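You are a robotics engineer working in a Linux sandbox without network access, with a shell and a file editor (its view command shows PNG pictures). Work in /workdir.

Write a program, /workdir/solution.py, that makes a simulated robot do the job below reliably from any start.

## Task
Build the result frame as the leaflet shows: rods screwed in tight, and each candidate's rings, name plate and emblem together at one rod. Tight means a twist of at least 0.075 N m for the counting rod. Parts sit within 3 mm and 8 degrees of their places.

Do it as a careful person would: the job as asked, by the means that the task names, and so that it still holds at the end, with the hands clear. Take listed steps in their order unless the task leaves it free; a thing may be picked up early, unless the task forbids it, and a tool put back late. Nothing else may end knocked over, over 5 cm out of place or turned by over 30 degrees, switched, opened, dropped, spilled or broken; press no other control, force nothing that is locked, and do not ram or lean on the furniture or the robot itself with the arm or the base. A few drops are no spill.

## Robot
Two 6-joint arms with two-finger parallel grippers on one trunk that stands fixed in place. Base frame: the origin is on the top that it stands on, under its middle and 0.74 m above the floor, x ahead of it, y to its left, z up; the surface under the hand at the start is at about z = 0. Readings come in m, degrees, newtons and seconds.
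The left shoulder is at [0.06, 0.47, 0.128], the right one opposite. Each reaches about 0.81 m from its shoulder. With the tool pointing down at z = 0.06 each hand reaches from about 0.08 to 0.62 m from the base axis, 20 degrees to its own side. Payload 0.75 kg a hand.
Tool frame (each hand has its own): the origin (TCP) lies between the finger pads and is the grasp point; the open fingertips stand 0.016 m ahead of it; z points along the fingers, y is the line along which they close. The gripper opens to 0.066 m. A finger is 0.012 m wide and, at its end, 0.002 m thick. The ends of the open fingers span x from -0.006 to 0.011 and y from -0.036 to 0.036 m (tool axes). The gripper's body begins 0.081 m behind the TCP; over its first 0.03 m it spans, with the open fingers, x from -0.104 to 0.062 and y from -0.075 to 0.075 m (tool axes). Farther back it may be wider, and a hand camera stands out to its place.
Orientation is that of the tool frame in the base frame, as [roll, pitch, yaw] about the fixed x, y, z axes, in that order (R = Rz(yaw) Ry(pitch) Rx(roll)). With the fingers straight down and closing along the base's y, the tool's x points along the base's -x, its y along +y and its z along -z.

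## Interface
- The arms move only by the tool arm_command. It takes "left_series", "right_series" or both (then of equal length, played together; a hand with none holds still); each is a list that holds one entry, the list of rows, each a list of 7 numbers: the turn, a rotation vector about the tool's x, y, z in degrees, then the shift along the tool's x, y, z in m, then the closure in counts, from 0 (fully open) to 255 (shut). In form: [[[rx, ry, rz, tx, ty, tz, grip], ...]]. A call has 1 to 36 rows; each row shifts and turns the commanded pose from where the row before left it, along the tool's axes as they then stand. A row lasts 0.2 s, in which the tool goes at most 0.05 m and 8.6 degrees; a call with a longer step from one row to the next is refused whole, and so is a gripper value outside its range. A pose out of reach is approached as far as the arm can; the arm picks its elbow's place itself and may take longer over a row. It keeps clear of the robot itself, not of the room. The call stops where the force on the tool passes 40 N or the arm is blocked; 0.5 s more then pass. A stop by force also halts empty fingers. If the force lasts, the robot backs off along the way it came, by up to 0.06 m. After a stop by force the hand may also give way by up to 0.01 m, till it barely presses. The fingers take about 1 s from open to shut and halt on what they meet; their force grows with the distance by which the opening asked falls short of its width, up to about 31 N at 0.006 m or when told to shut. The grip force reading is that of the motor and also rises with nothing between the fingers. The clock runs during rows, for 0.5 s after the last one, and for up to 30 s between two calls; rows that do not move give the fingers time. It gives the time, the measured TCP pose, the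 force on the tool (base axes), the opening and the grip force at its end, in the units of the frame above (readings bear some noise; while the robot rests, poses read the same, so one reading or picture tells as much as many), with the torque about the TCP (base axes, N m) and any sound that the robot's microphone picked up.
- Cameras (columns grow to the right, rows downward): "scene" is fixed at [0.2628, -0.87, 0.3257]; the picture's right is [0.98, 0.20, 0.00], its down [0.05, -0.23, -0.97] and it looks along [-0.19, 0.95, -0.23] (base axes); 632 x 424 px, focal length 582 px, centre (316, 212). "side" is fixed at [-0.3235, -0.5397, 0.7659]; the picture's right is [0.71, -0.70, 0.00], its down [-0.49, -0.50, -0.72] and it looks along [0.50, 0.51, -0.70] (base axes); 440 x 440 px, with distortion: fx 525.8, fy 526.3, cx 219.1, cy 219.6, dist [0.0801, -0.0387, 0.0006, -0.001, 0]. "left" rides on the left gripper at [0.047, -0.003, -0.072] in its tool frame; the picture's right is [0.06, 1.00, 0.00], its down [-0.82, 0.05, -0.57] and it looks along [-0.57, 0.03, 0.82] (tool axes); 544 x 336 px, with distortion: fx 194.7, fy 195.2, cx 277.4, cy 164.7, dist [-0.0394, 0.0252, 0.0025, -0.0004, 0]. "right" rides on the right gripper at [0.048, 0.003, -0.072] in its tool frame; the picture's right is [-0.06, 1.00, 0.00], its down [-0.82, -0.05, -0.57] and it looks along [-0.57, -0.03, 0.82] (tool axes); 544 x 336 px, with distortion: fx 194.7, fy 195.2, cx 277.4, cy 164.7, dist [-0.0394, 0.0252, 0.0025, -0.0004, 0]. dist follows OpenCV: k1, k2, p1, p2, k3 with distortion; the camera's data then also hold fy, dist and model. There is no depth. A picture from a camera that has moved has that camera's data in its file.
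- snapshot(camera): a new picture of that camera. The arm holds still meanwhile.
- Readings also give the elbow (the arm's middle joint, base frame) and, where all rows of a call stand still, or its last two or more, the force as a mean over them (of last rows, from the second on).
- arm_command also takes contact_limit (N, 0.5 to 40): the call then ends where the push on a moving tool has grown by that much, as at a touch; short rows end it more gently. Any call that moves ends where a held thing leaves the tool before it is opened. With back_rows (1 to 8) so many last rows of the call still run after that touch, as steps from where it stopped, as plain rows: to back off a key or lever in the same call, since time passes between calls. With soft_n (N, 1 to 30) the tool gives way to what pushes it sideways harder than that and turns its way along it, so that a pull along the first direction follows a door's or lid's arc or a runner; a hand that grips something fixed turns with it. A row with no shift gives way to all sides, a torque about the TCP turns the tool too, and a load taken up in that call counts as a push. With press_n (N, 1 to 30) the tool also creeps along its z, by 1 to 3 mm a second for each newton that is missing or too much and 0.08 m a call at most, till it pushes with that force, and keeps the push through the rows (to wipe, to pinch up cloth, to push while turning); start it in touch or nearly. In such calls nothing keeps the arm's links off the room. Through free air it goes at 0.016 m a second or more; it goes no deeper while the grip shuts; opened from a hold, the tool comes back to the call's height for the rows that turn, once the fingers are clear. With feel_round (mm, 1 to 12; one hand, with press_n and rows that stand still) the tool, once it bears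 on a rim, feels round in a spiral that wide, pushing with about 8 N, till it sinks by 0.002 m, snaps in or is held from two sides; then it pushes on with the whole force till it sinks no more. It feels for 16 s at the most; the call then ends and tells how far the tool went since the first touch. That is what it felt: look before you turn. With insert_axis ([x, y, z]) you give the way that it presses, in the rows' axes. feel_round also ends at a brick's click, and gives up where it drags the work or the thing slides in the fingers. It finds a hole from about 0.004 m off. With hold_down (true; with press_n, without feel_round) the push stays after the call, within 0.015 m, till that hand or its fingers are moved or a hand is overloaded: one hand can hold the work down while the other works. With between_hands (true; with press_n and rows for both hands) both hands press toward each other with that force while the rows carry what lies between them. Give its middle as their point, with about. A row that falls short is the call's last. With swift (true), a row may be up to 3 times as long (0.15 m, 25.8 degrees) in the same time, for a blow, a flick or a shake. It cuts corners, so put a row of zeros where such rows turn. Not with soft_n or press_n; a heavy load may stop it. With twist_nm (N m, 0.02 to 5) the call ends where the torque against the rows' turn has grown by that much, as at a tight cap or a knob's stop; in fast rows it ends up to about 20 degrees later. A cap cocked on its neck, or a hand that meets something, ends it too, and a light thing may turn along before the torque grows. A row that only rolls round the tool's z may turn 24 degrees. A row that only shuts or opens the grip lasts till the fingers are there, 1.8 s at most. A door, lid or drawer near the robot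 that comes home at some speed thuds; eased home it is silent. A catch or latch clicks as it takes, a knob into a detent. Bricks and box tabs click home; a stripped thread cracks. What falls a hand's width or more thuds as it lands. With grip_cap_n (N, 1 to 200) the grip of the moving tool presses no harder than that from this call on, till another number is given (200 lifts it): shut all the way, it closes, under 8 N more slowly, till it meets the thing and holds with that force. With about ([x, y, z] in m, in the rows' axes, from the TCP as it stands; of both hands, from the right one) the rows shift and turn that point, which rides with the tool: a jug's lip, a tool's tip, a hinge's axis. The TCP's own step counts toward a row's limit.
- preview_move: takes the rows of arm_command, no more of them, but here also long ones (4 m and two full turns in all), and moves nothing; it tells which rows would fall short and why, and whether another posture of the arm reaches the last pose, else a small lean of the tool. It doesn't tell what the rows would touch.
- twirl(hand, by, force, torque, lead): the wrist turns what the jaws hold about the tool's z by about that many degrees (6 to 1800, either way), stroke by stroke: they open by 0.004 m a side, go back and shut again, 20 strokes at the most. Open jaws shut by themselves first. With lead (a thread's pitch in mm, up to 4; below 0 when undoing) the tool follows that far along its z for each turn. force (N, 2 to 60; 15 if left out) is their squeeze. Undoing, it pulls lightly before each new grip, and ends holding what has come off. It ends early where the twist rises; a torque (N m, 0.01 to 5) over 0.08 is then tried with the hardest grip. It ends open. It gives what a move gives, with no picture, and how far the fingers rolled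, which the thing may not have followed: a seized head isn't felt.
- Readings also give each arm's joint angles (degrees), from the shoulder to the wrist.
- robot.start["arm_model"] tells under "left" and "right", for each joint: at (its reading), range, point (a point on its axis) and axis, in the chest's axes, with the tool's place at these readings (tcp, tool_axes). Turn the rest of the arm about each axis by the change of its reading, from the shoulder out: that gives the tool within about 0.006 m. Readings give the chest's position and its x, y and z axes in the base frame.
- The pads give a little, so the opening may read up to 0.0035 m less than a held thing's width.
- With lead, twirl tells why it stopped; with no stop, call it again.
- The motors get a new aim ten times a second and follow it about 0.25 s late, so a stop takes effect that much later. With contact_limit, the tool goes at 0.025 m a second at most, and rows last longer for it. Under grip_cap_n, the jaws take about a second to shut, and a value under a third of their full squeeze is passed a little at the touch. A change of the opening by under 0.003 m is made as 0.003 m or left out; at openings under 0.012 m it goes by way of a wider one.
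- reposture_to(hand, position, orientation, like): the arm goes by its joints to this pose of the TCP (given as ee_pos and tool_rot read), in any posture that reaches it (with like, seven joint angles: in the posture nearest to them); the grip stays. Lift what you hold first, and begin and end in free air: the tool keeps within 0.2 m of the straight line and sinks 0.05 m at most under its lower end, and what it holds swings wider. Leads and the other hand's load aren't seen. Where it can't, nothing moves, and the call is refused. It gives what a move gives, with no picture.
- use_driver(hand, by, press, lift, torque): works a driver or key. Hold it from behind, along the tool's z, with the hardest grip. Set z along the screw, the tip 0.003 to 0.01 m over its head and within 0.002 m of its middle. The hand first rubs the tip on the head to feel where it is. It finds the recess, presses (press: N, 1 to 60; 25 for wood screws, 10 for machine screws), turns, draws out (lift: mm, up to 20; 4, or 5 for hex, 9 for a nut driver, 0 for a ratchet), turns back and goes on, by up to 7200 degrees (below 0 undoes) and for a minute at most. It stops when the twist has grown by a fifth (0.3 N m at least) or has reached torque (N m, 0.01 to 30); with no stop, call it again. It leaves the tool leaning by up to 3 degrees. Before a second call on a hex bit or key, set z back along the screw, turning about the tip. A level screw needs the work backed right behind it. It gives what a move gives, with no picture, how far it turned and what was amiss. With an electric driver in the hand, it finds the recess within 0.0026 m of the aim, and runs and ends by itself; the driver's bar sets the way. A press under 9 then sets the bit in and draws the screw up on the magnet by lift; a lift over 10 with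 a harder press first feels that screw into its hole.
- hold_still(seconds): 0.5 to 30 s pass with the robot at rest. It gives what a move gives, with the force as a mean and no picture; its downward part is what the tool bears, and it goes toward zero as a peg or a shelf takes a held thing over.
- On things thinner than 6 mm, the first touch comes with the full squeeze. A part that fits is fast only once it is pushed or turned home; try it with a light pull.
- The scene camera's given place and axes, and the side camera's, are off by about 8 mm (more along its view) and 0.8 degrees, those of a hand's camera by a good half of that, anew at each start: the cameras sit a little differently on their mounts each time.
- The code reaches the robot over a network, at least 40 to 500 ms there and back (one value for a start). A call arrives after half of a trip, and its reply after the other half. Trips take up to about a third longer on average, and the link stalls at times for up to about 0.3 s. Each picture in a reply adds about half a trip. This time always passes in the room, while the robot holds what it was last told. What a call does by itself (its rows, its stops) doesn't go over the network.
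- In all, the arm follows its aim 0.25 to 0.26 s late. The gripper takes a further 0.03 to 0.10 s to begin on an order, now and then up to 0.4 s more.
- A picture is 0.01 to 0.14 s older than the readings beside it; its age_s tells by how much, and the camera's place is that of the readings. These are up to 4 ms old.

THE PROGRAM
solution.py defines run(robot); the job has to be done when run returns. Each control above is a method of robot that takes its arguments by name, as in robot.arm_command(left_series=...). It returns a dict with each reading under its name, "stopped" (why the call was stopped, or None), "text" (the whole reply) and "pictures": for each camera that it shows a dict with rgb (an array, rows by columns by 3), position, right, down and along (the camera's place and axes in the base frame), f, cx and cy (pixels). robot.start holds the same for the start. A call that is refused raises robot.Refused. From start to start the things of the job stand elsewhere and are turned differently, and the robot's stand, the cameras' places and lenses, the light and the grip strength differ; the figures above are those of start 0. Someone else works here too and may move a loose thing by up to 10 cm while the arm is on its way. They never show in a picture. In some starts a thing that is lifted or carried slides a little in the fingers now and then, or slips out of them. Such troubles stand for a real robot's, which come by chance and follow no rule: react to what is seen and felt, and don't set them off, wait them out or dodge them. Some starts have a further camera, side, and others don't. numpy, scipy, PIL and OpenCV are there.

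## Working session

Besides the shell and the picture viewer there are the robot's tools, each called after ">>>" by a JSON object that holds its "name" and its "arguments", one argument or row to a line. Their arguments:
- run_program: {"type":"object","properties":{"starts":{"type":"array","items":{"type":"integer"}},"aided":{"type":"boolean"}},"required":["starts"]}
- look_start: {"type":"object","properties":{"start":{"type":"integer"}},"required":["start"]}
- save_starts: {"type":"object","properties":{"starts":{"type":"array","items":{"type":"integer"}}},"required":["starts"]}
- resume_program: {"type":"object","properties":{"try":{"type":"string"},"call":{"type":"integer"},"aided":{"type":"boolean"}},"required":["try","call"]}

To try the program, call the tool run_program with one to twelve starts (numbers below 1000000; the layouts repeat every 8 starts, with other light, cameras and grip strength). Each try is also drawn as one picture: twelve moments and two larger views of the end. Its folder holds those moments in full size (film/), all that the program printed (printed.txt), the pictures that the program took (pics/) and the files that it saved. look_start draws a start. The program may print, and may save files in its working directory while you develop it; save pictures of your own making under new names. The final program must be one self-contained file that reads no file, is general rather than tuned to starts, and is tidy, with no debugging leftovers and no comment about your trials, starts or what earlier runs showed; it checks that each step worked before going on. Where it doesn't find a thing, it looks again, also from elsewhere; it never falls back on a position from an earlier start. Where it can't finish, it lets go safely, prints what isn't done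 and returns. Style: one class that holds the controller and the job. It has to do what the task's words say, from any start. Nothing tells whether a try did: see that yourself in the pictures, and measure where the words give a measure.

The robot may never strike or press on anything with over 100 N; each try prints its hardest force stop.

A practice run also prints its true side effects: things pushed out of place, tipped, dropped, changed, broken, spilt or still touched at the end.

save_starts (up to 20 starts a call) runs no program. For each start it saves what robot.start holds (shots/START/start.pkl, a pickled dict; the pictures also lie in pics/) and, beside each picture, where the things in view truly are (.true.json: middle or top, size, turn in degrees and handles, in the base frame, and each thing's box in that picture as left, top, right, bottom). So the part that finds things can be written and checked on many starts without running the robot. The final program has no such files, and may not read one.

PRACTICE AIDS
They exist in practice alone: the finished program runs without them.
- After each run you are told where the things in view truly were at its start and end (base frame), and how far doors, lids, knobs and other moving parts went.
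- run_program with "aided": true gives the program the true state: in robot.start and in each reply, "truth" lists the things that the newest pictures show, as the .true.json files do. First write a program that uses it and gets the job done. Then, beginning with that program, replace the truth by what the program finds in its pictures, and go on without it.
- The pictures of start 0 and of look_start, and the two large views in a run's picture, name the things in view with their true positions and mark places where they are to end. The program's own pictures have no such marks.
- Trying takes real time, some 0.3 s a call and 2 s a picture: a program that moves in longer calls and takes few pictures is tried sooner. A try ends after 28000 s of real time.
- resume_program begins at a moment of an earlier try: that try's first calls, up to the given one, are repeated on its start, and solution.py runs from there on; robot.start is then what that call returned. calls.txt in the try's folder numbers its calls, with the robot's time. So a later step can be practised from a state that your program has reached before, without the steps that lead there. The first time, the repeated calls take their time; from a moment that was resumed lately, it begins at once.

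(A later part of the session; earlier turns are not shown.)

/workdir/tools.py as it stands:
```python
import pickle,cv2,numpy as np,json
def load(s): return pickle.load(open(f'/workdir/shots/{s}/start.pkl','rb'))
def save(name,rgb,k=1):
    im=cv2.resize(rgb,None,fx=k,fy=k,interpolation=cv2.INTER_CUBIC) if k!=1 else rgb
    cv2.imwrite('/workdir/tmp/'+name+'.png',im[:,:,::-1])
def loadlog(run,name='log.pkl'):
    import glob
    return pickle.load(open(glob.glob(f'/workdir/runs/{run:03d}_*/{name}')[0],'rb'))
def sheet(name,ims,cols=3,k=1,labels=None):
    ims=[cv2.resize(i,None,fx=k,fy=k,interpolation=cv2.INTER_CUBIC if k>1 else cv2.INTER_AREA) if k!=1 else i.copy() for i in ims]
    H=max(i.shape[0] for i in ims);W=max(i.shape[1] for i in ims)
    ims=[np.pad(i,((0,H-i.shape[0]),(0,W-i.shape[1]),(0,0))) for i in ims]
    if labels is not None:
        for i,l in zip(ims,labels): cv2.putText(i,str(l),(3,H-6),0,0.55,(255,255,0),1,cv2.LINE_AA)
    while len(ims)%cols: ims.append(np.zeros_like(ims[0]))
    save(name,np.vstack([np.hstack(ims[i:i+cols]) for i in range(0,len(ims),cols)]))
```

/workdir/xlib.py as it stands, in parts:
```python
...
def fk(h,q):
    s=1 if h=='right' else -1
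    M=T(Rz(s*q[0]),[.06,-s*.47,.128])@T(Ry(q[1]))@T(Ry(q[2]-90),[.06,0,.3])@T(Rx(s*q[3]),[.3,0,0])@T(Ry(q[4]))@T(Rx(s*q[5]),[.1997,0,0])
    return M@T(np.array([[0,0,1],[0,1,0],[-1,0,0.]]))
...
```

```bash
cd /workdir && ls -l --time-style=full-iso runs/006_*/{solution.py,fr.pkl} | awk '{print $7,$9}' ; head -30 tmp/top.txt; cat ba.py; cat ba2.py
```

```text
20:55:58.640385958 runs/006_start0/fr.pkl
20:55:01.124169996 runs/006_start0/solution.py
20:55:57.846736275 runs/006_start1/fr.pkl
20:55:01.986636775 runs/006_start1/solution.py
20:55:47.214000819 runs/006_start10/fr.pkl
20:54:39.324348025 runs/006_start10/solution.py
20:55:17.635684882 runs/006_start11/fr.pkl
20:54:12.917838709 runs/006_start11/solution.py
20:55:43.666937790 runs/006_start2/fr.pkl
20:54:39.366279733 runs/006_start2/solution.py
20:55:11.982203559 runs/006_start3/fr.pkl
20:54:11.214679851 runs/006_start3/solution.py
20:55:40.230136225 runs/006_start4/fr.pkl
20:54:37.748824839 runs/006_start4/solution.py
20:56:03.070556224 runs/006_start5/fr.pkl
20:55:02.170110424 runs/006_start5/solution.py
20:55:16.364980438 runs/006_start6/fr.pkl
20:54:12.911227070 runs/006_start6/solution.py
20:55:14.490637689 runs/006_start7/fr.pkl
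20:54:12.995030465 runs/006_start7/solution.py
20:56:05.811420660 runs/006_start8/fr.pkl
20:55:01.680363073 runs/006_start8/solution.py
20:55:35.242770292 runs/006_start9/fr.pkl
20:54:38.373953212 runs/006_start9/solution.py
top - 20:55:05 up  9:54,  0 users,  load average: 0.10, 0.11, 0.08
Tasks: 129 total, 2 running, 127 sleep, 0 d-sleep, 0 stopped, 0 zombie
%Cpu(s): 12.2 us,  4.9 sy,  0.0 ni, 82.9 id,  0.0 wa,  0.0 hi,  0.0 si,  0.0 st 
MiB Mem :   3984.7 total,   2909.3 free,    951.6 used,    343.0 buff/cache     
MiB Swap:      0.0 total,      0.0 free,      0.0 used.   3033.1 avail Mem 

  PID USER      PR  NI    VIRT    RES    SHR S  %CPU  %MEM     TIME+ COMMAND
 1437 root      20   0       0      0      0 I   4.9   0.0   0:01.71 kdamond.0
 1920 agent     20   0   18872  15228   8764 S   4.9   0.4   0:00.22 python3.13
 1922 agent     20   0  408860  95528  45332 S   4.9   2.3   0:00.47 python3.13
 1988 agent     20   0   18552  14736   8788 S   4.9   0.4   0:00.04 python3.13
    1 root      10 -10   79708  23612  10052 S   0.0   0.6   0:50.19 process_a+
    2 root      20   0       0      0      0 S   0.0   0.0   0:00.00 kthreadd
    3 root      20   0       0      0      0 S   0.0   0.0   0:00.00 pool_work+
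    4 root       0 -20       0      0      0 I   0.0   0.0   0:00.00 kworker/R+
from tools import *
from vis0 import *
import scipy.sparse as sp
np.set_printoptions(precision=4,suppress=True,linewidth=170)
def box_edges(lo,hi,bottom=True):
    x0,y0,z0=lo;x1,y1,z1=hi;c=[(x0,y0),(x1,y0),(x1,y1),(x0,y1)];E=[]
    for i in range(4):
        a,b=c[i],c[(i+1)%4]; E.append([(*a,z1),(*b,z1)]); E.append([(*a,z0),(*a,z1)])
        if bottom:E.append([(*a,z0),(*b,z0)])
    return E
def circ(x,y,z,r,n=16):
    a=np.linspace(0,2*np.pi,n+1); r=r*2/(1+np.cos(np.pi/n)); P=np.c_[x+r*np.cos(a),y+r*np.sin(a),0*a+z]; return [[P[i],P[i+1]] for i in range(n)]
def model(kind,d):
    E=[];B=[]
    if kind=='base':
        E+=box_edges((-d['bw'],-.14,d['bz']),(d['bw'],.14,d['bt']));B.append(((-d['bw'],-.14,0),(d['bw'],.14,d['bt'])))
        for k in(-1,0,1):
            y=k*d['sp'];x=d['px']
            E+=box_edges((x-d['ox'],y-d['oy'],d['bt']),(x+d['ox'],y+d['oy'],d['pz']))
            E+=box_edges((x-d['ix'],y-d['iy'],d['bt']),(x+d['ix'],y+d['iy'],d['pz']))
            for s in(-1,1):
                a,b=sorted((s*d['ix'],s*d['ox']));B.append(((x+a,y-d['oy'],d['bt']),(x+b,y+d['oy'],d['pz'])))
                a,b=sorted((s*d['iy'],s*d['oy']));B.append(((x-d['ox'],y+a,d['bt']),(x+d['ox'],y+b,d['pz'])))
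            E+=circ(d['hx'],k*d['hsp'],d['bt'],d['hr'],8)
    if kind=='ring':
        E+=circ(0,0,.016,d['rr'])+circ(0,0,.016,d['rh'],8); B.append(((-.015,-.015,0),(.015,.015,.016)))
    if kind=='bar':
        E+=box_edges((-d['aw'],-d['al'],0),(d['aw'],d['al'],d['ah']));B.append(((-d['aw'],-d['al'],0),(d['aw'],d['al'],d['ah'])))
        for k in(-1,0,1):
            b=((-d['gw'],k*d['gsp']-d['gl'],d['ah']),(d['gw'],k*d['gsp']+d['gl'],d['gh']));E+=box_edges(*b,False);B.append(b)
    if kind=='rack':
        b=((-d['kw'],-d['kl'],0),(d['kw'],d['kl'],d['kh']));E+=box_edges(*b);B.append(b)
        for k in(-1,0,1): E+=circ(0,k*d['ksp'],d['top'],d['tr'],8)
    if kind=='plate':
        b=((-.007,-.028,0),(.007,.028,.03));E+=box_edges(*b);B.append(b)
    return np.array(E,float),np.array(B,float)
def hidden(o,P,B):
    d=P-o; out=np.zeros(len(P),bool)
    with np.errstate(all='ignore'):
        for lo,hi in B:
            a=(lo+2e-4-o)/d;b=(hi-2e-4-o)/d; t0=np.minimum(a,b).max(1);t1=np.maximum(a,b).min(1); out|=(t0<t1)&(t0<1)&(t1>0)
    return out
def samples(pic,C,objs,d,mask,gap=4):
    S=[];mods=[model(k,d) for k,_ in objs]
    for j,((k,M),(E,B)) in enumerate(zip(objs,mods)):
        Q=ap(inv(C)@M,E.reshape(-1,3)).reshape(-1,2,3)
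        ln=np.linalg.norm(np.cross(Q[:,0],Q[:,1]),axis=1)/np.linalg.norm(Q,axis=2).prod(1)*pic['f']
        n=np.clip(np.round(ln/gap),0,60).astype(int); n[(n==0)&(ln>1.5)]=1
        e=np.repeat(np.arange(len(E)),n)
        if not len(e): continue
        t=np.concatenate([(np.arange(m)+.5)/m for m in n if m])
        P=ap(M,E[e,0]+t[:,None]*(E[e,1]-E[e,0]));Pc=ap(inv(C),P);uv=proj(pic,Pc)
        ok=(Pc[:,2]>.02)&(uv[:,0]>4)&(uv[:,0]<539)&(uv[:,1]>4)&(uv[:,1]<331)&(np.linalg.norm(Pc,axis=1)<.42)
        ok[ok]&=~mask[uv[ok,1].astype(int),uv[ok,0].astype(int)]
        for (k2,M2),(E2,B2) in zip(objs,mods):
            if k2!='ring' or M2 is M: ok[ok]&=~hidden(ap(inv(M2),C[:3,3]),ap(inv(M2),P[ok]),B2)
        tg=proj(pic,Pc+1e-3*(Q[e,1]-Q[e,0]))-uv; tg/=np.linalg.norm(tg,axis=1)[:,None]+1e-12
        S.append(np.c_[np.full(len(e),j),e,t,uv,-tg[:,1],tg[:,0]][ok])
    return np.vstack(S)
def search(img,S,R):
    if not len(S): return S[:,3:5],S[:,0]
    uv=S[:,3:5];n=S[:,5:7];s=np.arange(-R-1,R+1.01,.25);tg=np.c_[n[:,1],-n[:,0]]
    pr=0
    for k in(-1,0,1):
        q=(uv+k*tg*.8)[:,None]+s[None,:,None]*n[:,None]; pr=pr+cv2.remap(img,q[...,0].astype('f4'),q[...,1].astype('f4'),cv2.INTER_CUBIC)/3
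    g=np.linalg.norm(pr[:,4:]-pr[:,:-4],axis=2);s=s[2:-2]
    pk=np.zeros_like(g,bool);pk[:,1:-1]=(g[:,1:-1]>=g[:,2:])&(g[:,1:-1]>g[:,:-2])
    sc=pk*np.minimum(g,25)*np.exp(-(s/R)**2);i=np.clip(sc.argmax(1),1,len(s)-2);r=np.arange(len(i))
    a,b,c=g[r,i-1],g[r,i],g[r,i+1]; off=s[i]+.25*np.clip(.5*(a-c)/(a-2*b+c-1e-9),-1,1)
    return uv+off[:,None]*n,(sc.max(1)>3)*np.minimum(b/15,1)
def fingermask(L):
    v=np.percentile([l['pic']['rgb'].max(2) for l in L],70,axis=0); return cv2.dilate((v<75).astype('u1'),np.ones((9,9)))>0
def pts(S,objs,d):
    P=np.zeros((len(S),3));c={}
    for j,(k,M) in enumerate(objs):
        m=S[:,0]==j
        if m.any():
            if k not in c:c[k]=model(k,d)[0]
            E=c[k];e=S[m,1].astype(int);P[m]=ap(M,E[e,0]+S[m,2:3]*(E[e,1]-E[e,0]))
    return P
def fitcam(pic,C,objs,d,mask,Rs=(4,3,2,1.5)):
    img=pic['rgb'].astype('f4')
    for R in Rs:
        S=samples(pic,C,objs,d,mask)
        if len(S)<10: return C,0,0
        m,w=search(img,S,R);P=pts(S,objs,d)
        f=lambda x: np.r_[((proj(pic,ap(inv(C@ex(x)),P))-m)*S[:,5:7]).sum(1)*w,x[:3]*200,x[3:]*30]
        o=least_squares(f,np.zeros(6),loss='cauchy',f_scale=R/4,x_scale=[.001]*3+[.01]*3);C=C@ex(o.x)
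    return C,np.mean((np.abs(o.fun[:-6])<.5)&(w>0)),len(S)
def draw(pic,C,objs,d,mask,k=2):
    im=cv2.resize(pic['rgb'],None,fx=k,fy=k,interpolation=cv2.INTER_CUBIC)
    for u,v in samples(pic,C,objs,d,mask,2)[:,3:5]: cv2.circle(im,(int((u+.5)*k*16-8),int((v+.5)*k*16-8)),10,(255,0,255),-1,cv2.LINE_AA,4)
    return im
def bundle(pics,Cs,objs,d,masks,free,R,C0s=None,fixobj=(),sig=(.003,.012)):
    obs=[]
    for pic,C,mask in zip(pics,Cs,masks):
        S=samples(pic,C,objs,d,mask,3);m,w=search(pic['rgb'].astype('f4'),S,R);obs.append((S,m,w))
    nc=len(Cs)*6;no=len(objs)*3;N=nc+no+len(free);Cs=list(Cs);objs=list(objs);d=dict(d)
    for it in range(3):
        H=np.zeros((N,N));b=np.zeros(N);Q=[]
        for i,(pic,(S,m,w)) in enumerate(zip(pics,obs)):
            res=lambda C,P:((proj(pic,ap(inv(C),P))-m)*S[:,5:7]).sum(1)
            P=pts(S,objs,d);r=res(Cs[i],P);J=np.zeros((len(r),N))
            for k in range(6): J[:,6*i+k]=(res(Cs[i]@ex(np.eye(6)[k]*1e-5),P)-r)/1e-5
            for kk,k in enumerate((0,1,5)):
                rr=(res(Cs[i],pts(S,[(n,M@ex(np.eye(6)[k]*1e-5)) for n,M in objs],d))-r)/1e-5
                J[np.arange(len(r)),nc+3*S[:,0].astype(int)+kk]=rr
            for k,n in enumerate(free): J[:,nc+no+k]=(res(Cs[i],pts(S,objs,{**d,n:d[n]+1e-5}))-r)/1e-5
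            W=w/(1+(r/(R/4))**2);H+=J.T@(J*W[:,None]);b-=J.T@(W*r);Q.append(np.mean((abs(r)<.5)&(w>0)))
            if C0s is not None:
                pw=1/np.repeat(sig,3)**2;H[6*i:6*i+6,6*i:6*i+6]+=np.diag(pw);b[6*i:6*i+6]-=pw*lg(inv(C0s[i])@Cs[i])
        for j,M0 in fixobj:
            pw=1/np.array([.0003,.0003,.005])**2*.3;s=slice(nc+3*j,nc+3*j+3);H[s,s]+=np.diag(pw);b[s]-=pw*lg(inv(M0)@objs[j][1])[[0,1,5]]
        x=np.linalg.solve(H+np.eye(N)*1e2,b)
        Cs=[C@ex(x[6*i:6*i+6]) for i,C in enumerate(Cs)]
        objs=[(n,M@ex(np.array([*x[nc+3*j:nc+3*j+2],0,0,0,x[nc+3*j+2]]))) for j,(n,M) in enumerate(objs)]
        for k,n in enumerate(free): d[n]+=x[nc+no+k]
    return Cs,objs,d,np.array(Q)
def arm_fk(model,q):
    M=np.eye(4);Js=[]
    for a,p,dq in zip(np.array(model['axis']),np.array(model['point']),np.radians(np.array(q)-model['at'])):
        if not a.any(): Js.append((a,p));continue
        a=a/np.linalg.norm(a);Js.append((M[:3,:3]@a,ap(M,p)+[0,0,.128]));R=rv(a*dq);M=M@T(R,p-R@p)
    u,_,vt=np.linalg.svd(np.array(model['tool_axes']).T)
    return T(None,[0,0,.128])@M@T(u@vt,model['tcp']),Js
from ba import *
D=loadlog(4);L=D['log'][:41];S0=D['start']
Cs,objs,d,masks=pickle.load(open('tmp/ba1.pkl','rb'))
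fix=[(j,M) for j,(k,M) in enumerate(objs)]
Mt={h:inv(T(*pose(S0,h)[::-1]))@camT(S0['pictures'][h]) for h in('left','right')}
def design(l):
    h=l['cam'];F,Js=arm_fk(S0['arm_model'][h],l['r'][h+'_joint angles']);C=camT(l['pic']);cols=[]
    for a,p in Js:
        if a.any(): cols.append(np.r_[C[:3,:3].T@np.cross(a,C[:3,3]-p),C[:3,:3].T@a])
    return np.c_[np.array(cols).T,np.eye(6)]
def kin(Cs,good):
    out=[None]*len(L)
    for h in('left','right'):
        I=[i for i,l in enumerate(L) if l['cam']==h];G=[i for i in I if good[i]]
        A=np.vstack([design(L[i]) for i in G]);y=np.concatenate([lg(inv(camT(L[i]['pic']))@Cs[i]) for i in G]);w=np.tile([1/.002]*3+[1/.007]*3,len(G))
        o=least_squares(lambda x:np.r_[(A@x-y)*w,x/np.array([.05]*6+[.004]*3+[.008]*3)],np.zeros(12),loss='cauchy')
        print(h,np.degrees(o.x[:6]).round(2),(o.x[6:9]*1e3).round(1),np.degrees(o.x[9:]).round(2))
        for i in I: out[i]=camT(L[i]['pic'])@ex(design(L[i])@o.x)
    return out
good=np.ones(41,bool);good[[2,15,16,23,17,12,31,32]]=0
d.update(hx=.020,px=-.033,ox=.0115,oy=.032,ix=.008,iy=.029,aw=.015,al=.105,ah=.018,gw=.004,gl=.004,gsp=.085,gh=.028,kw=.028,kl=.085,kh=.04,ksp=.055,top=.135,tr=.006)
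K=kin(Cs,good)

d.update(aw=.016,al=.11,kl=.088,kw=.027,top=.135)
objs+=[('bar',T(Rz(-.5),[.284,.078,0])),('rack',T(Rz(10.5),[.309,-.203,0]))]
pics=[l['pic'] for l in L];ms=[masks[l['cam']] for l in L]
allf='bw bt bz sp px ox oy ix iy pz hx hsp hr rr rh aw al ah gw gl gsp gh kw kl kh ksp top tr'.split()
for rnd in range(3):
    Cs=list(K)
    for R in (5,4,3,3,2,1.5):
        Cs,objs,d,Q=bundle(pics,Cs,objs,d,ms,allf if R<4 else 'aw al ah kw kl kh top ksp px hx'.split(),R,K,fix)
    K=kin(Cs,Q>.5);print(Q.round(2));print({k:round(float(v)*1e3,2) for k,v in d.items()})
for i,l in enumerate(L):
    e=lg(inv(K[i])@Cs[i]);print(i,(e[:3]*1e3).round(1),np.degrees(e[3:]).round(2),end=' | ' if i%2==0 else '\n')
pickle.dump((Cs,K,objs,d,masks),open('tmp/ba2.pkl','wb'))
sheet('a',[draw(pics[i],Cs[i],objs,d,ms[i],2)[:420] for i in(4,11,15,17,5,9)],2)
```

```bash
cd /workdir
cat e3.py; python -c "
from tools import *
D=pickle.load(open('runs/006_start3/log.pkl','rb'))
sheet('a',[l['pic']['rgb'] for l in D['log']][:14]+[D['start']['pictures']['left']['rgb']],3,1,list(range(15)))
print(D['start'].keys()); print(D['log'][0]['truth'])
"; ls runs/006_start3; cat shots/3/pics/000_scene.true.json | head -c 1500
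```

```text
import time
def run(robot):
    t0=time.time()
    x=X(robot); rec=[]
    S=[(.25,.22,.25,0,8),(.20,.20,.25,0,-12),(.15,.22,.25,0,-28),(.18,.14,.25,90,-15),(.20,.04,.20,170,-8),(.19,.0,.18,90,20),(.15,.03,.18,20,-5)]
    x.go('right',[.25,-.36,.26],tool(30))
    for h,s in(('left',1),('right',-1)):
        for i,(a,b,c,az,t) in enumerate(S):
            x.go(h,[a,s*b,c],tool(-s*az,t),wait=1); x.snap(h,i)
        if h=='left': x.go(h,[.25,s*.36,.26],tool(-s*30))
    print('survey',time.time()-t0,x.r['time'])
    x.dump()
    h='right';p,R=[.2,-.05,.17],tool(75)
    x.go(h,p,R); qm=qread(x.r,h); qc=ik(h,T(R,p),qm)
    def do(tag,qs,**kw):
        nonlocal qc
        x.r=robot.arm_command(**{h+'_series':[qrows(h,[qc]+list(qs),0)]},**kw); qc=qs[-1]
        rec.append((h,tag,qc.copy(),qread(x.r,h),x.r[h+'_wrist_force'],x.r[h+'_moment'],x.r['time']))
    do('big',[qc+1,qc+2]);do('back',[qc-np.array([.25,.7,.45,.15,.15,.25])])
    for k in range(5): do('tiny',[qc+1e-4])
    for k in range(5): do('small',[qc+(-1)**k*.02])
    for k in range(5): do('wrist',[qc+np.array([0,0,0,.2,.2,0])])
    for k in range(5): do('wslow',[qc+np.array([0,0,0,.2,.2,0])*(i+1)/5 for i in range(5)])
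    pickle.dump(rec,open('fr.pkl','wb'))
    print('all',time.time()-t0,x.r['time'])
dict_keys(['stopped', 'text', 'time', 'left_ee_pos', 'left_tool_rot', 'left_wrist_force', 'left_moment', 'left_width', 'left_grasp_force', 'left_joint angles', 'left_elbow', 'right_ee_pos', 'right_tool_rot', 'right_wrist_force', 'right_moment', 'right_width', 'right_grasp_force', 'right_joint angles', 'right_elbow', 'chest position', 'chest axes', 'pictures', 'arm_model'])
None
calls.txt
film
film.png
fr.pkl
log.pkl
pics
printed.txt
solution.py
{"time_s": 0.0, "things": [{"name": "frame base", "centre": [0.151, 0.031, 0.019], "size": [0.28, 0.11, 0.038], "yaw": -83.0, "tilt": 0, "foot_top_z": [0.0, 0.038], "box": [336, 214, 433, 307]}, {"name": "vote ring", "centre": [0.273, 0.214, 0.008], "size": [0.042, 0.042, 0.016], "yaw": -107.0, "tilt": 0, "foot_top_z": [0.0, 0.016], "box": [469, 224, 493, 240]}, {"name": "vote ring", "centre": [0.303, 0.297, 0.008], "size": [0.042, 0.042, 0.016], "yaw": -77.0, "tilt": 0, "foot_top_z": [0.0, 0.016], "box": [492, 212, 515, 227]}, {"name": "vote ring", "centre": [0.319, 0.367, 0.008], "size": [0.042, 0.042, 0.016], "yaw": -86.0, "tilt": 0, "foot_top_z": [0.0, 0.016], "box": [505, 202, 527, 217]}, {"name": "vote ring", "centre": [0.259, 0.473, 0.008], "size": [0.042, 0.042, 0.016], "yaw": -100.0, "tilt": 0, "foot_top_z": [0.0, 0.016], "box": [483, 184, 503, 196]}, {"name": "vote ring", "centre": [0.176, 0.217, 0.008], "size": [0.042, 0.042, 0.016], "yaw": -80.0, "tilt": 0, "foot_top_z": [0.0, 0.016], "box": [420, 215, 442, 231]}, {"name": "name plate", "centre": [0.04, -0.189, 0.015], "size": [0.056, 0.014, 0.03], "yaw": -126.0, "tilt": 0, "foot_top_z": [0.0, 0.03], "box": [248, 285, 288, 317]}, {"name": "star emblem", "centre": [0.106, -0.205, 0.032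], "size": [0.046, 0.024, 0.063], "yaw": -103.0, "tilt": 0, "foot_top_z": [0.0, 0.063], "box": [294, 285, 319, 334]}, {"name": "vote ring", "centre": [0.225, 0.295, 0.008], "size": [0.042, 0.042, 0.016], "yaw": -118.0, "tilt": 0, "foo
```

View /workdir/tmp/a.png

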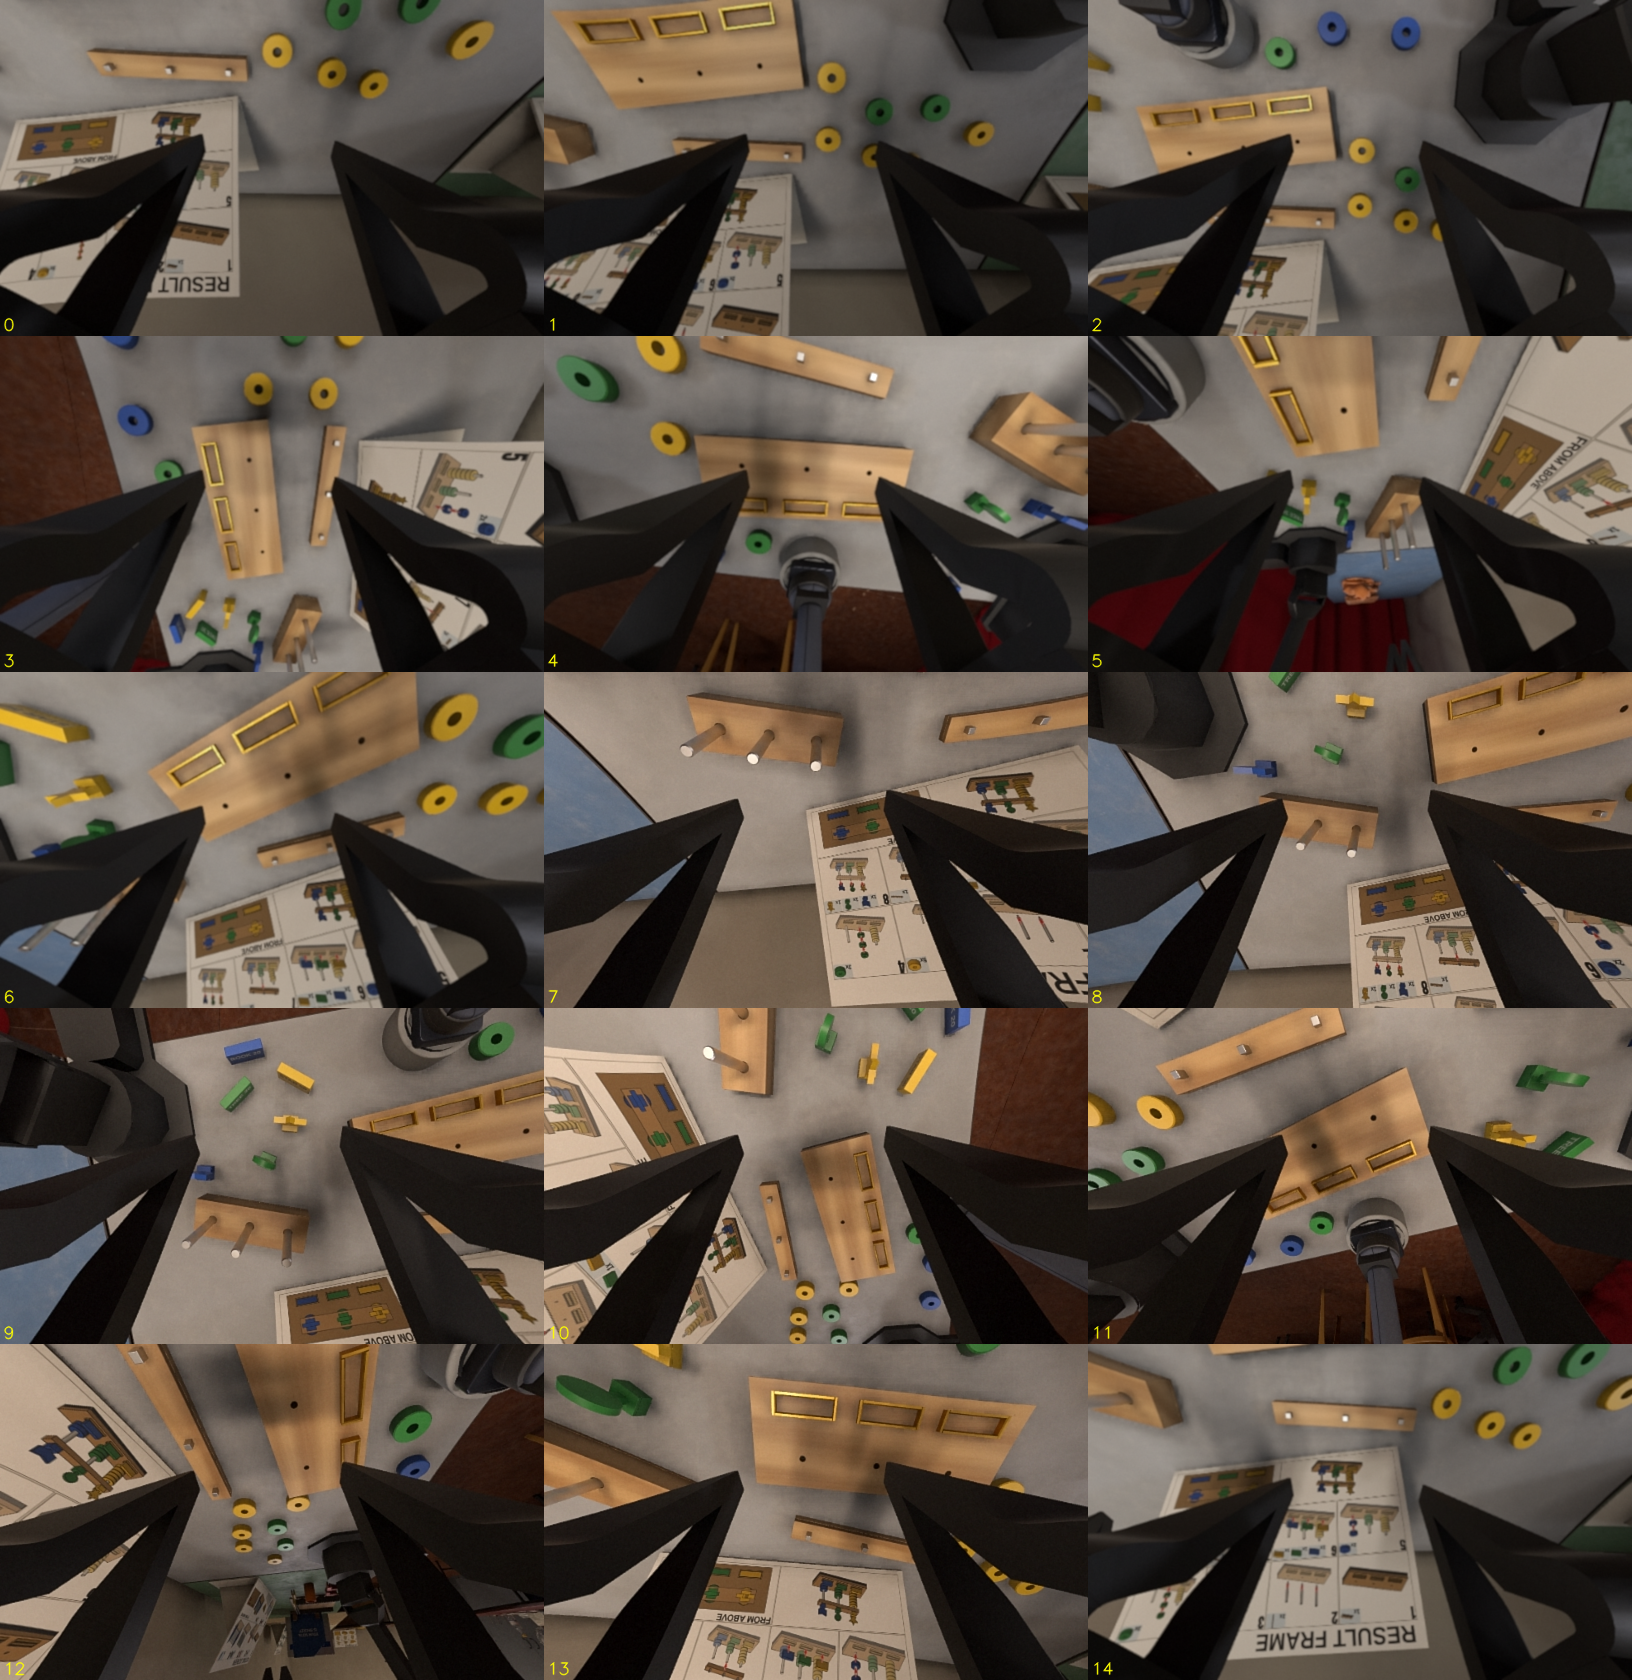

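```bash
cd /workdir && python -c "
from tools import *
ims=[]
for s in range(12):
    D=pickle.load(open(f'runs/006_start{s}/log.pkl','rb'))
    ims+=[D['log'][2]['pic']['rgb'][:260,60:480],D['log'][9]['pic']['rgb'][:260,60:480]]
sheet('a',ims,4,1,[i//2 for i in range(24)])
"
```

```text
(no output)
```

View /workdir/tmp/a.png

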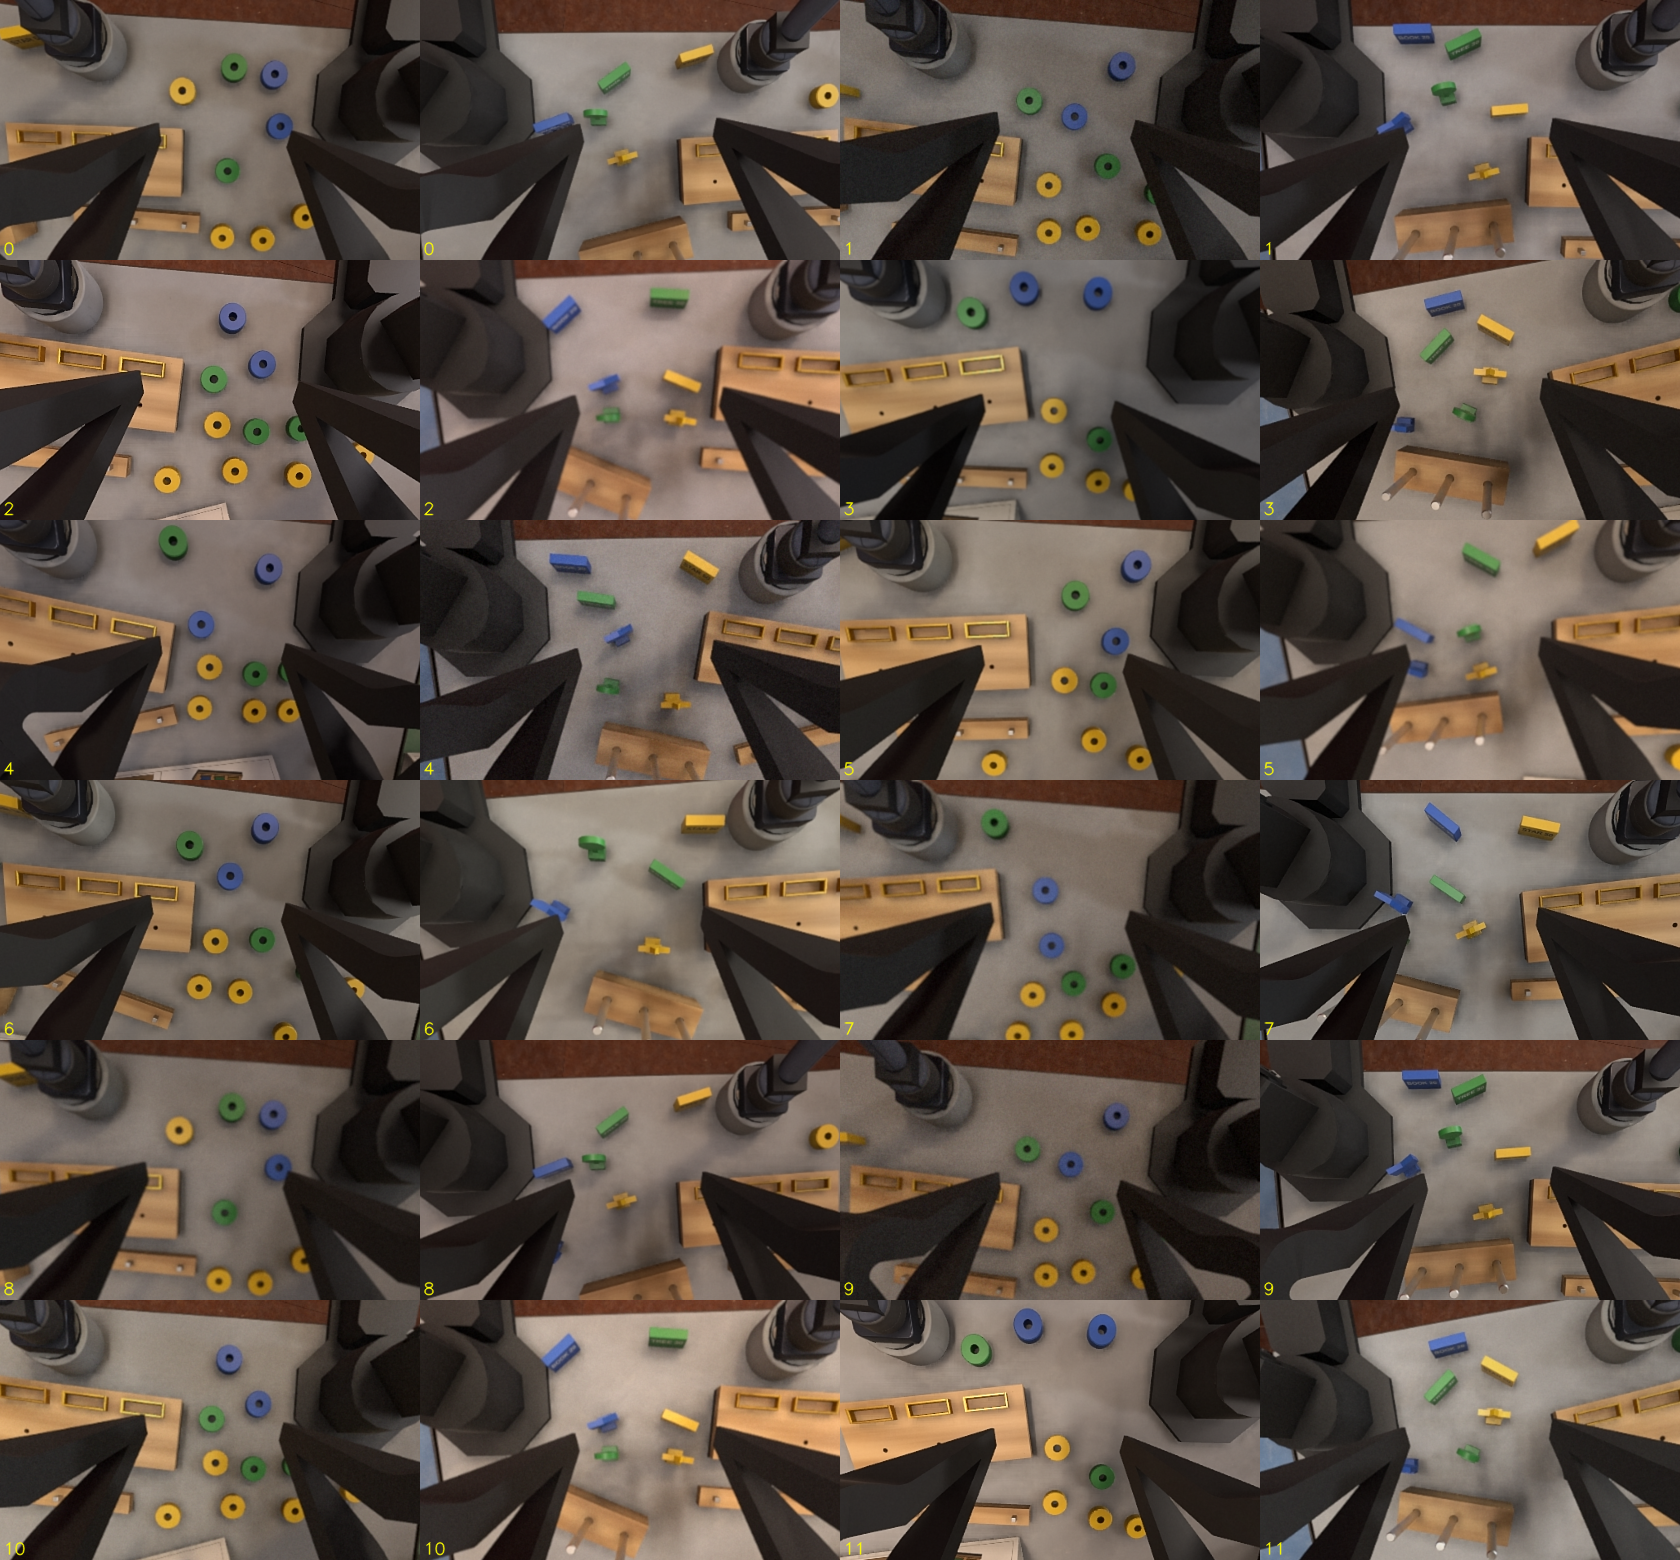

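```bash
cd /workdir && python -c "
from tools import *
from xlib import *
np.set_printoptions(precision=2,suppress=True,linewidth=170)
for s in (0,1,2):
    R=pickle.load(open(f'runs/006_start{s}/fr.pkl','rb'))
    pq=None
    for h,tag,qc,qm,F,M,t in R:
        print(s,tag.ljust(6),qm-qc,(fk(h,qm)[:3,3]-fk(h,qc)[:3,3])*1e3,np.array(F),t) if s<2 or tag in('tiny','small') else 0
"; head -c 1200 runs/006_start0/printed.txt; cat runs/006_start0/calls.txt | head -5
```

```text
0 big    [-0.05 -0.31 -0.57 -0.63  0.02 -0.13] [3.14 1.44 5.04] [1.3 0.1 1.3] 46.2
0 back   [ 0.19  0.42 -0.11 -0.27  0.13  0.2 ] [-0.39  0.3  -2.62] [-0.1  1.   0. ] 47.1
0 tiny   [ 0.19  0.42 -0.11 -0.27  0.13  0.2 ] [-0.39  0.3  -2.62] [1.  1.1 0. ] 48.0
0 tiny   [ 0.19  0.42 -0.11 -0.27  0.13  0.2 ] [-0.39  0.3  -2.62] [-0.6  0.8 -1.2] 48.8
0 tiny   [ 0.19  0.42 -0.11 -0.27  0.13  0.2 ] [-0.39  0.3  -2.62] [-0.6  0.2  0.6] 49.7
0 tiny   [ 0.19  0.42 -0.11 -0.27  0.13  0.2 ] [-0.38  0.3  -2.62] [-0.3  1.8  0.4] 50.5
0 tiny   [ 0.19  0.42 -0.11 -0.27  0.13  0.2 ] [-0.38  0.3  -2.62] [0. 1. 0.] 51.4
0 small  [ 0.17  0.4  -0.13 -0.29  0.11  0.18] [-0.13  0.38 -2.38] [ 0.   1.6 -1. ] 52.2
0 small  [ 0.19  0.42 -0.11 -0.27  0.13  0.2 ] [-0.38  0.3  -2.62] [ 0.5  1.4 -0.4] 53.1
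0 small  [ 0.17  0.4  -0.13 -0.29  0.11  0.18] [-0.13  0.38 -2.38] [ 0.1  1.4 -0.4] 54.0
0 small  [ 0.19  0.42 -0.11 -0.27  0.13  0.2 ] [-0.38  0.3  -2.62] [0.2 1.8 0.3] 54.8
0 small  [ 0.17  0.4  -0.13 -0.29  0.11  0.18] [-0.13  0.38 -2.38] [ 0.9  0.6 -0.4] 55.7
0 wrist  [ 0.17  0.4  -0.13 -0.49 -0.09  0.18] [ 0.74  0.84 -2.46] [ 2.   3.5 -0.2] 56.6
0 wrist  [ 0.2   0.39 -0.11 -0.5   0.21  0.22] [ 0.2  -0.2  -2.35] [-0.9  0.8 -0.3] 57.4
0 wrist  [ 0.21  0.41 -0.14 -0.7   0.11  0.23] [ 0.97  0.07 -2.44] [-0.7 -0.7 -1.4] 58.3
0 wrist  [ 0.21  0.36 -0.03 -0.4  -0.13  0.2 ] [ 0.03  0.73 -2.64] [0.6 2.9 0.6] 59.1
0 wrist  [ 0.22  0.39 -0.04 -0.6  -0.26  0.21] [ 0.8   0.99 -2.94] [1.6 7.1 1.8] 60.0
0 wslow  [ 0.18  0.39 -0.04 -0.52  0.06  0.19] [ 0.46 -0.05 -2.74] [-1.  -0.4 -0.8] 61.7
0 wslow  [ 0.19  0.36 -0.   -0.72 -0.16  0.2 ] [ 1.23  0.3  -2.86] [-0.4 -0.9 -1. ] 63.3
0 wslow  [ 0.22  0.39 -0.03 -0.43  0.06  0.22] [-0.11  0.06 -2.77] [-2.  -2.  -2.3] 65.0
0 wslow  [ 0.22  0.39 -0.03 -0.63 -0.14  0.22] [ 0.76  0.52 -2.89] [-1.1 -1.5 -2.5] 66.7
0 wslow  [ 0.19  0.42 -0.09 -0.56  0.2   0.13] [ 0.42 -0.32 -2.72] [-1.1 -1.4 -0.5] 68.3
1 big    [-0.15 -0.38 -0.58 -0.54 -0.1  -0.33] [3.64 1.74 5.54] [1.4 1.8 2.8] 44.5
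1 back   [ 0.11  0.32 -0.1  -0.38  0.33  0.13] [ 0.31 -0.7  -1.82] [-1.5 -2.8 -0.7] 45.4
1 tiny   [ 0.08  0.32 -0.08 -0.38  0.1   0.1 ] [ 0.71 -0.1  -2.02] [ 0.5  1.7 -0.1] 46.3
1 tiny   [ 0.08  0.32 -0.08 -0.38  0.1   0.1 ] [ 0.71 -0.1  -2.02] [-0.2  0.2 -0.9] 47.1
1 tiny   [ 0.08  0.32 -0.08 -0.38  0.1   0.1 ] [ 0.71 -0.1  -2.02] [-0.2  0.4  0. ] 47.9
1 tiny   [ 0.08  0.32 -0.08 -0.38  0.1   0.1 ] [ 0.72 -0.1  -2.02] [-0.4 -0.3  0.2] 48.7
1 tiny   [ 0.08  0.32 -0.08 -0.38  0.1   0.1 ] [ 0.72 -0.1  -2.02] [ 0.4  0.7 -0.2] 49.6
1 small  [ 0.07  0.29 -0.09 -0.4  -0.02  0.08] [ 0.97  0.28 -1.78] [1.7 5.7 1.1] 50.4
1 small  [ 0.09  0.33 -0.1  -0.38  0.01  0.11] [ 0.72  0.3  -2.02] [1.8 4.9 0.5] 51.2
1 small  [ 0.07  0.31 -0.12 -0.4  -0.01  0.09] [ 0.97  0.38 -1.78] [0.5 2.7 1.5] 52.0
1 small  [ 0.09  0.33 -0.1  -0.38  0.01  0.11] [ 0.72  0.3  -2.02] [1.  3.4 1.3] 52.9
1 small  [ 0.07  0.31 -0.12 -0.4  -0.01  0.09] [ 0.97  0.38 -1.78] [ 1.2  2.9 -0.1] 53.7
1 wrist  [ 0.06  0.26 -0.05 -0.59 -0.33  0.07] [ 1.94  0.94 -1.86] [1.7 7.8 2.5] 54.5
1 wrist  [ 0.09  0.22 -0.03 -0.3  -0.09  0.09] [ 0.5   0.4  -1.55] [-0.2  1.8 -0.2] 55.3
1 wrist  [ 0.11  0.23 -0.05 -0.5  -0.29  0.1 ] [ 1.27  0.97 -1.64] [1.7 6.4 2.7] 56.2
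1 wrist  [ 0.1   0.25 -0.04 -0.62  0.18  0.12] [ 1.23 -0.77 -1.74] [-0.5 -2.1 -1.4] 57.0
1 wrist  [ 0.1   0.27 -0.1  -0.62  0.03  0.1 ] [ 1.5  -0.01 -1.64] [1.  2.6 0.5] 57.8
1 wslow  [ 0.11  0.27 -0.09 -0.62 -0.18  0.11] [ 1.56  0.65 -1.74] [1.  5.4 1.6] 59.4
1 wslow  [ 0.12  0.3  -0.17 -0.43  0.18  0.13] [ 0.63  0.   -1.46] [-1.3 -1.5 -1.4] 61.1
1 wslow  [ 0.08  0.28 -0.13 -0.53 -0.03  0.09] [ 1.39  0.36 -1.57] [ 0.2 -1.4 -1.3] 62.7
1 wslow  [ 0.07  0.32 -0.17 -0.54 -0.12  0.08] [ 1.66  0.82 -1.69] [ 0.3  1.8 -1.3] 64.3
1 wslow  [ 0.12  0.28 -0.11 -0.35  0.17  0.14] [ 0.32 -0.12 -1.52] [-1.7 -5.9 -2.3] 66.0
2 tiny   [ 0.23  0.75  0.46 -1.07 -0.1   0.48] [ 1.51 -1.9  -8.02] [0.8 1.5 0.4] 50.5
2 tiny   [ 0.23  0.75  0.46 -1.07 -0.1   0.48] [ 1.51 -1.9  -8.02] [0.3 1.6 1.8] 51.4
2 tiny   [ 0.23  0.75  0.46 -1.07 -0.1   0.48] [ 1.51 -1.9  -8.02] [1.4 2.2 1.2] 52.4
2 tiny   [ 0.23  0.75  0.46 -1.07 -0.1   0.48] [ 1.52 -1.9  -8.02] [-0.4  2.  -0.1] 53.3
2 tiny   [ 0.23  0.75  0.46 -1.07 -0.1   0.48] [ 1.52 -1.9  -8.02] [ 0.   1.2 -0.1] 54.3
2 small  [ 0.21  0.73  0.44 -1.09 -0.12  0.46] [ 1.77 -1.82 -7.78] [ 0.3  1.5 -0.2] 55.2
2 small  [ 0.23  0.75  0.46 -1.07 -0.1   0.48] [ 1.52 -1.9  -8.02] [0.1 2.3 0.8] 56.2
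2 small  [ 0.21  0.73  0.44 -1.09 -0.12  0.46] [ 1.77 -1.82 -7.78] [0.8 2.5 0.7] 57.1
2 small  [ 0.23  0.75  0.46 -1.07 -0.1   0.48] [ 1.52 -1.9  -8.02] [ 0.1  3.  -1. ] 58.0
2 small  [ 0.21  0.73  0.44 -1.09 -0.12  0.46] [ 1.77 -1.82 -7.78] [ 0.1  3.3 -0.1] 59.0
survey 39.74461913108826 42.7
all 56.90818738937378 68.3
1 2.0 s arm_command
2 3.9 s arm_command
3 4.0 s snapshot
4 5.5 s arm_command
5 5.7 s snapshot
```

```bash
cd /workdir
cat > col1.py <<'E'
from tools import *
H=np.zeros((300,540))
for s in range(12):
    D=pickle.load(open(f'runs/006_start{s}/log.pkl','rb'))
    for h in('left','right'):
        P=np.array([cv2.GaussianBlur(l['pic']['rgb'],(0,0),.8)[:120] for l in D['log'] if l['cam']==h]).reshape(-1,3).astype('f4')
        m=(P.max(1)>70)&(P.min(1)>.7*P.max(1)); w=np.median(P[m]/P[m].mean(1,keepdims=True),0)
        print(s,h,w.round(2),np.median(P[m]),end=' | ')
        Q=(P/w)[P.max(1)>50]; hsv=cv2.cvtColor(Q[None].astype('f4')/255,cv2.COLOR_RGB2HSV)[0]
        H+=np.histogram2d(hsv[:,1],hsv[:,0],bins=(300,540),range=((0,1),(0,270)))[0]
im=cv2.applyColorMap((np.log1p(H)/np.log1p(H.max())*300).clip(0,255).astype('u1'),cv2.COLORMAP_JET)[:,:,::-1].copy()
im=cv2.resize(im,None,fx=2,fy=2)
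for a in range(0,270,10): cv2.putText(im,str(a),(a*4,595),0,.35,(255,255,255))
for a in range(10): cv2.putText(im,str(a/10),(1050,a*60+8),0,.35,(255,255,255))
save('a',im)
E
python col1.py
```

```text
0 left [1.08 1.   0.92] 116.0 | 0 right [1.06 1.   0.94] 136.0 | 1 left [1.06 1.   0.94] 99.0 | 1 right [1.06 0.99 0.95] 116.0 | 2 left [1.09 0.98 0.92] 132.0 | 2 right [1.11 0.97 0.92] 132.0 | 3 left [1.05 1.   0.95] 113.0 | 3 right [1.1  0.99 0.9 ] 122.0 | 4 left [1.08 0.98 0.94] 107.0 | 4 right [1.07 0.98 0.94] 119.0 | 5 left [1.1 1.  0.9] 123.0 | 5 right [1.11 0.99 0.9 ] 125.0 | 6 left [1.09 1.   0.92] 103.0 | 6 right [1.09 1.01 0.91] 115.0 | 7 left [1.09 1.   0.92] 111.0 | 7 right [1.05 1.   0.95] 120.0 | 8 left [1.09 0.99 0.92] 95.0 | 8 right [1.11 0.98 0.91] 120.0 | 9 left [1.12 0.99 0.89] 95.0 | 9 right [1.08 1.   0.93] 119.0 | 10 left [1.09 1.   0.91] 131.0 | 10 right [1.11 0.99 0.9 ] 140.0 | 11 left [1.11 0.99 0.9 ] 128.0 | 11 right [1.06 1.   0.94] 137.0 | 
```

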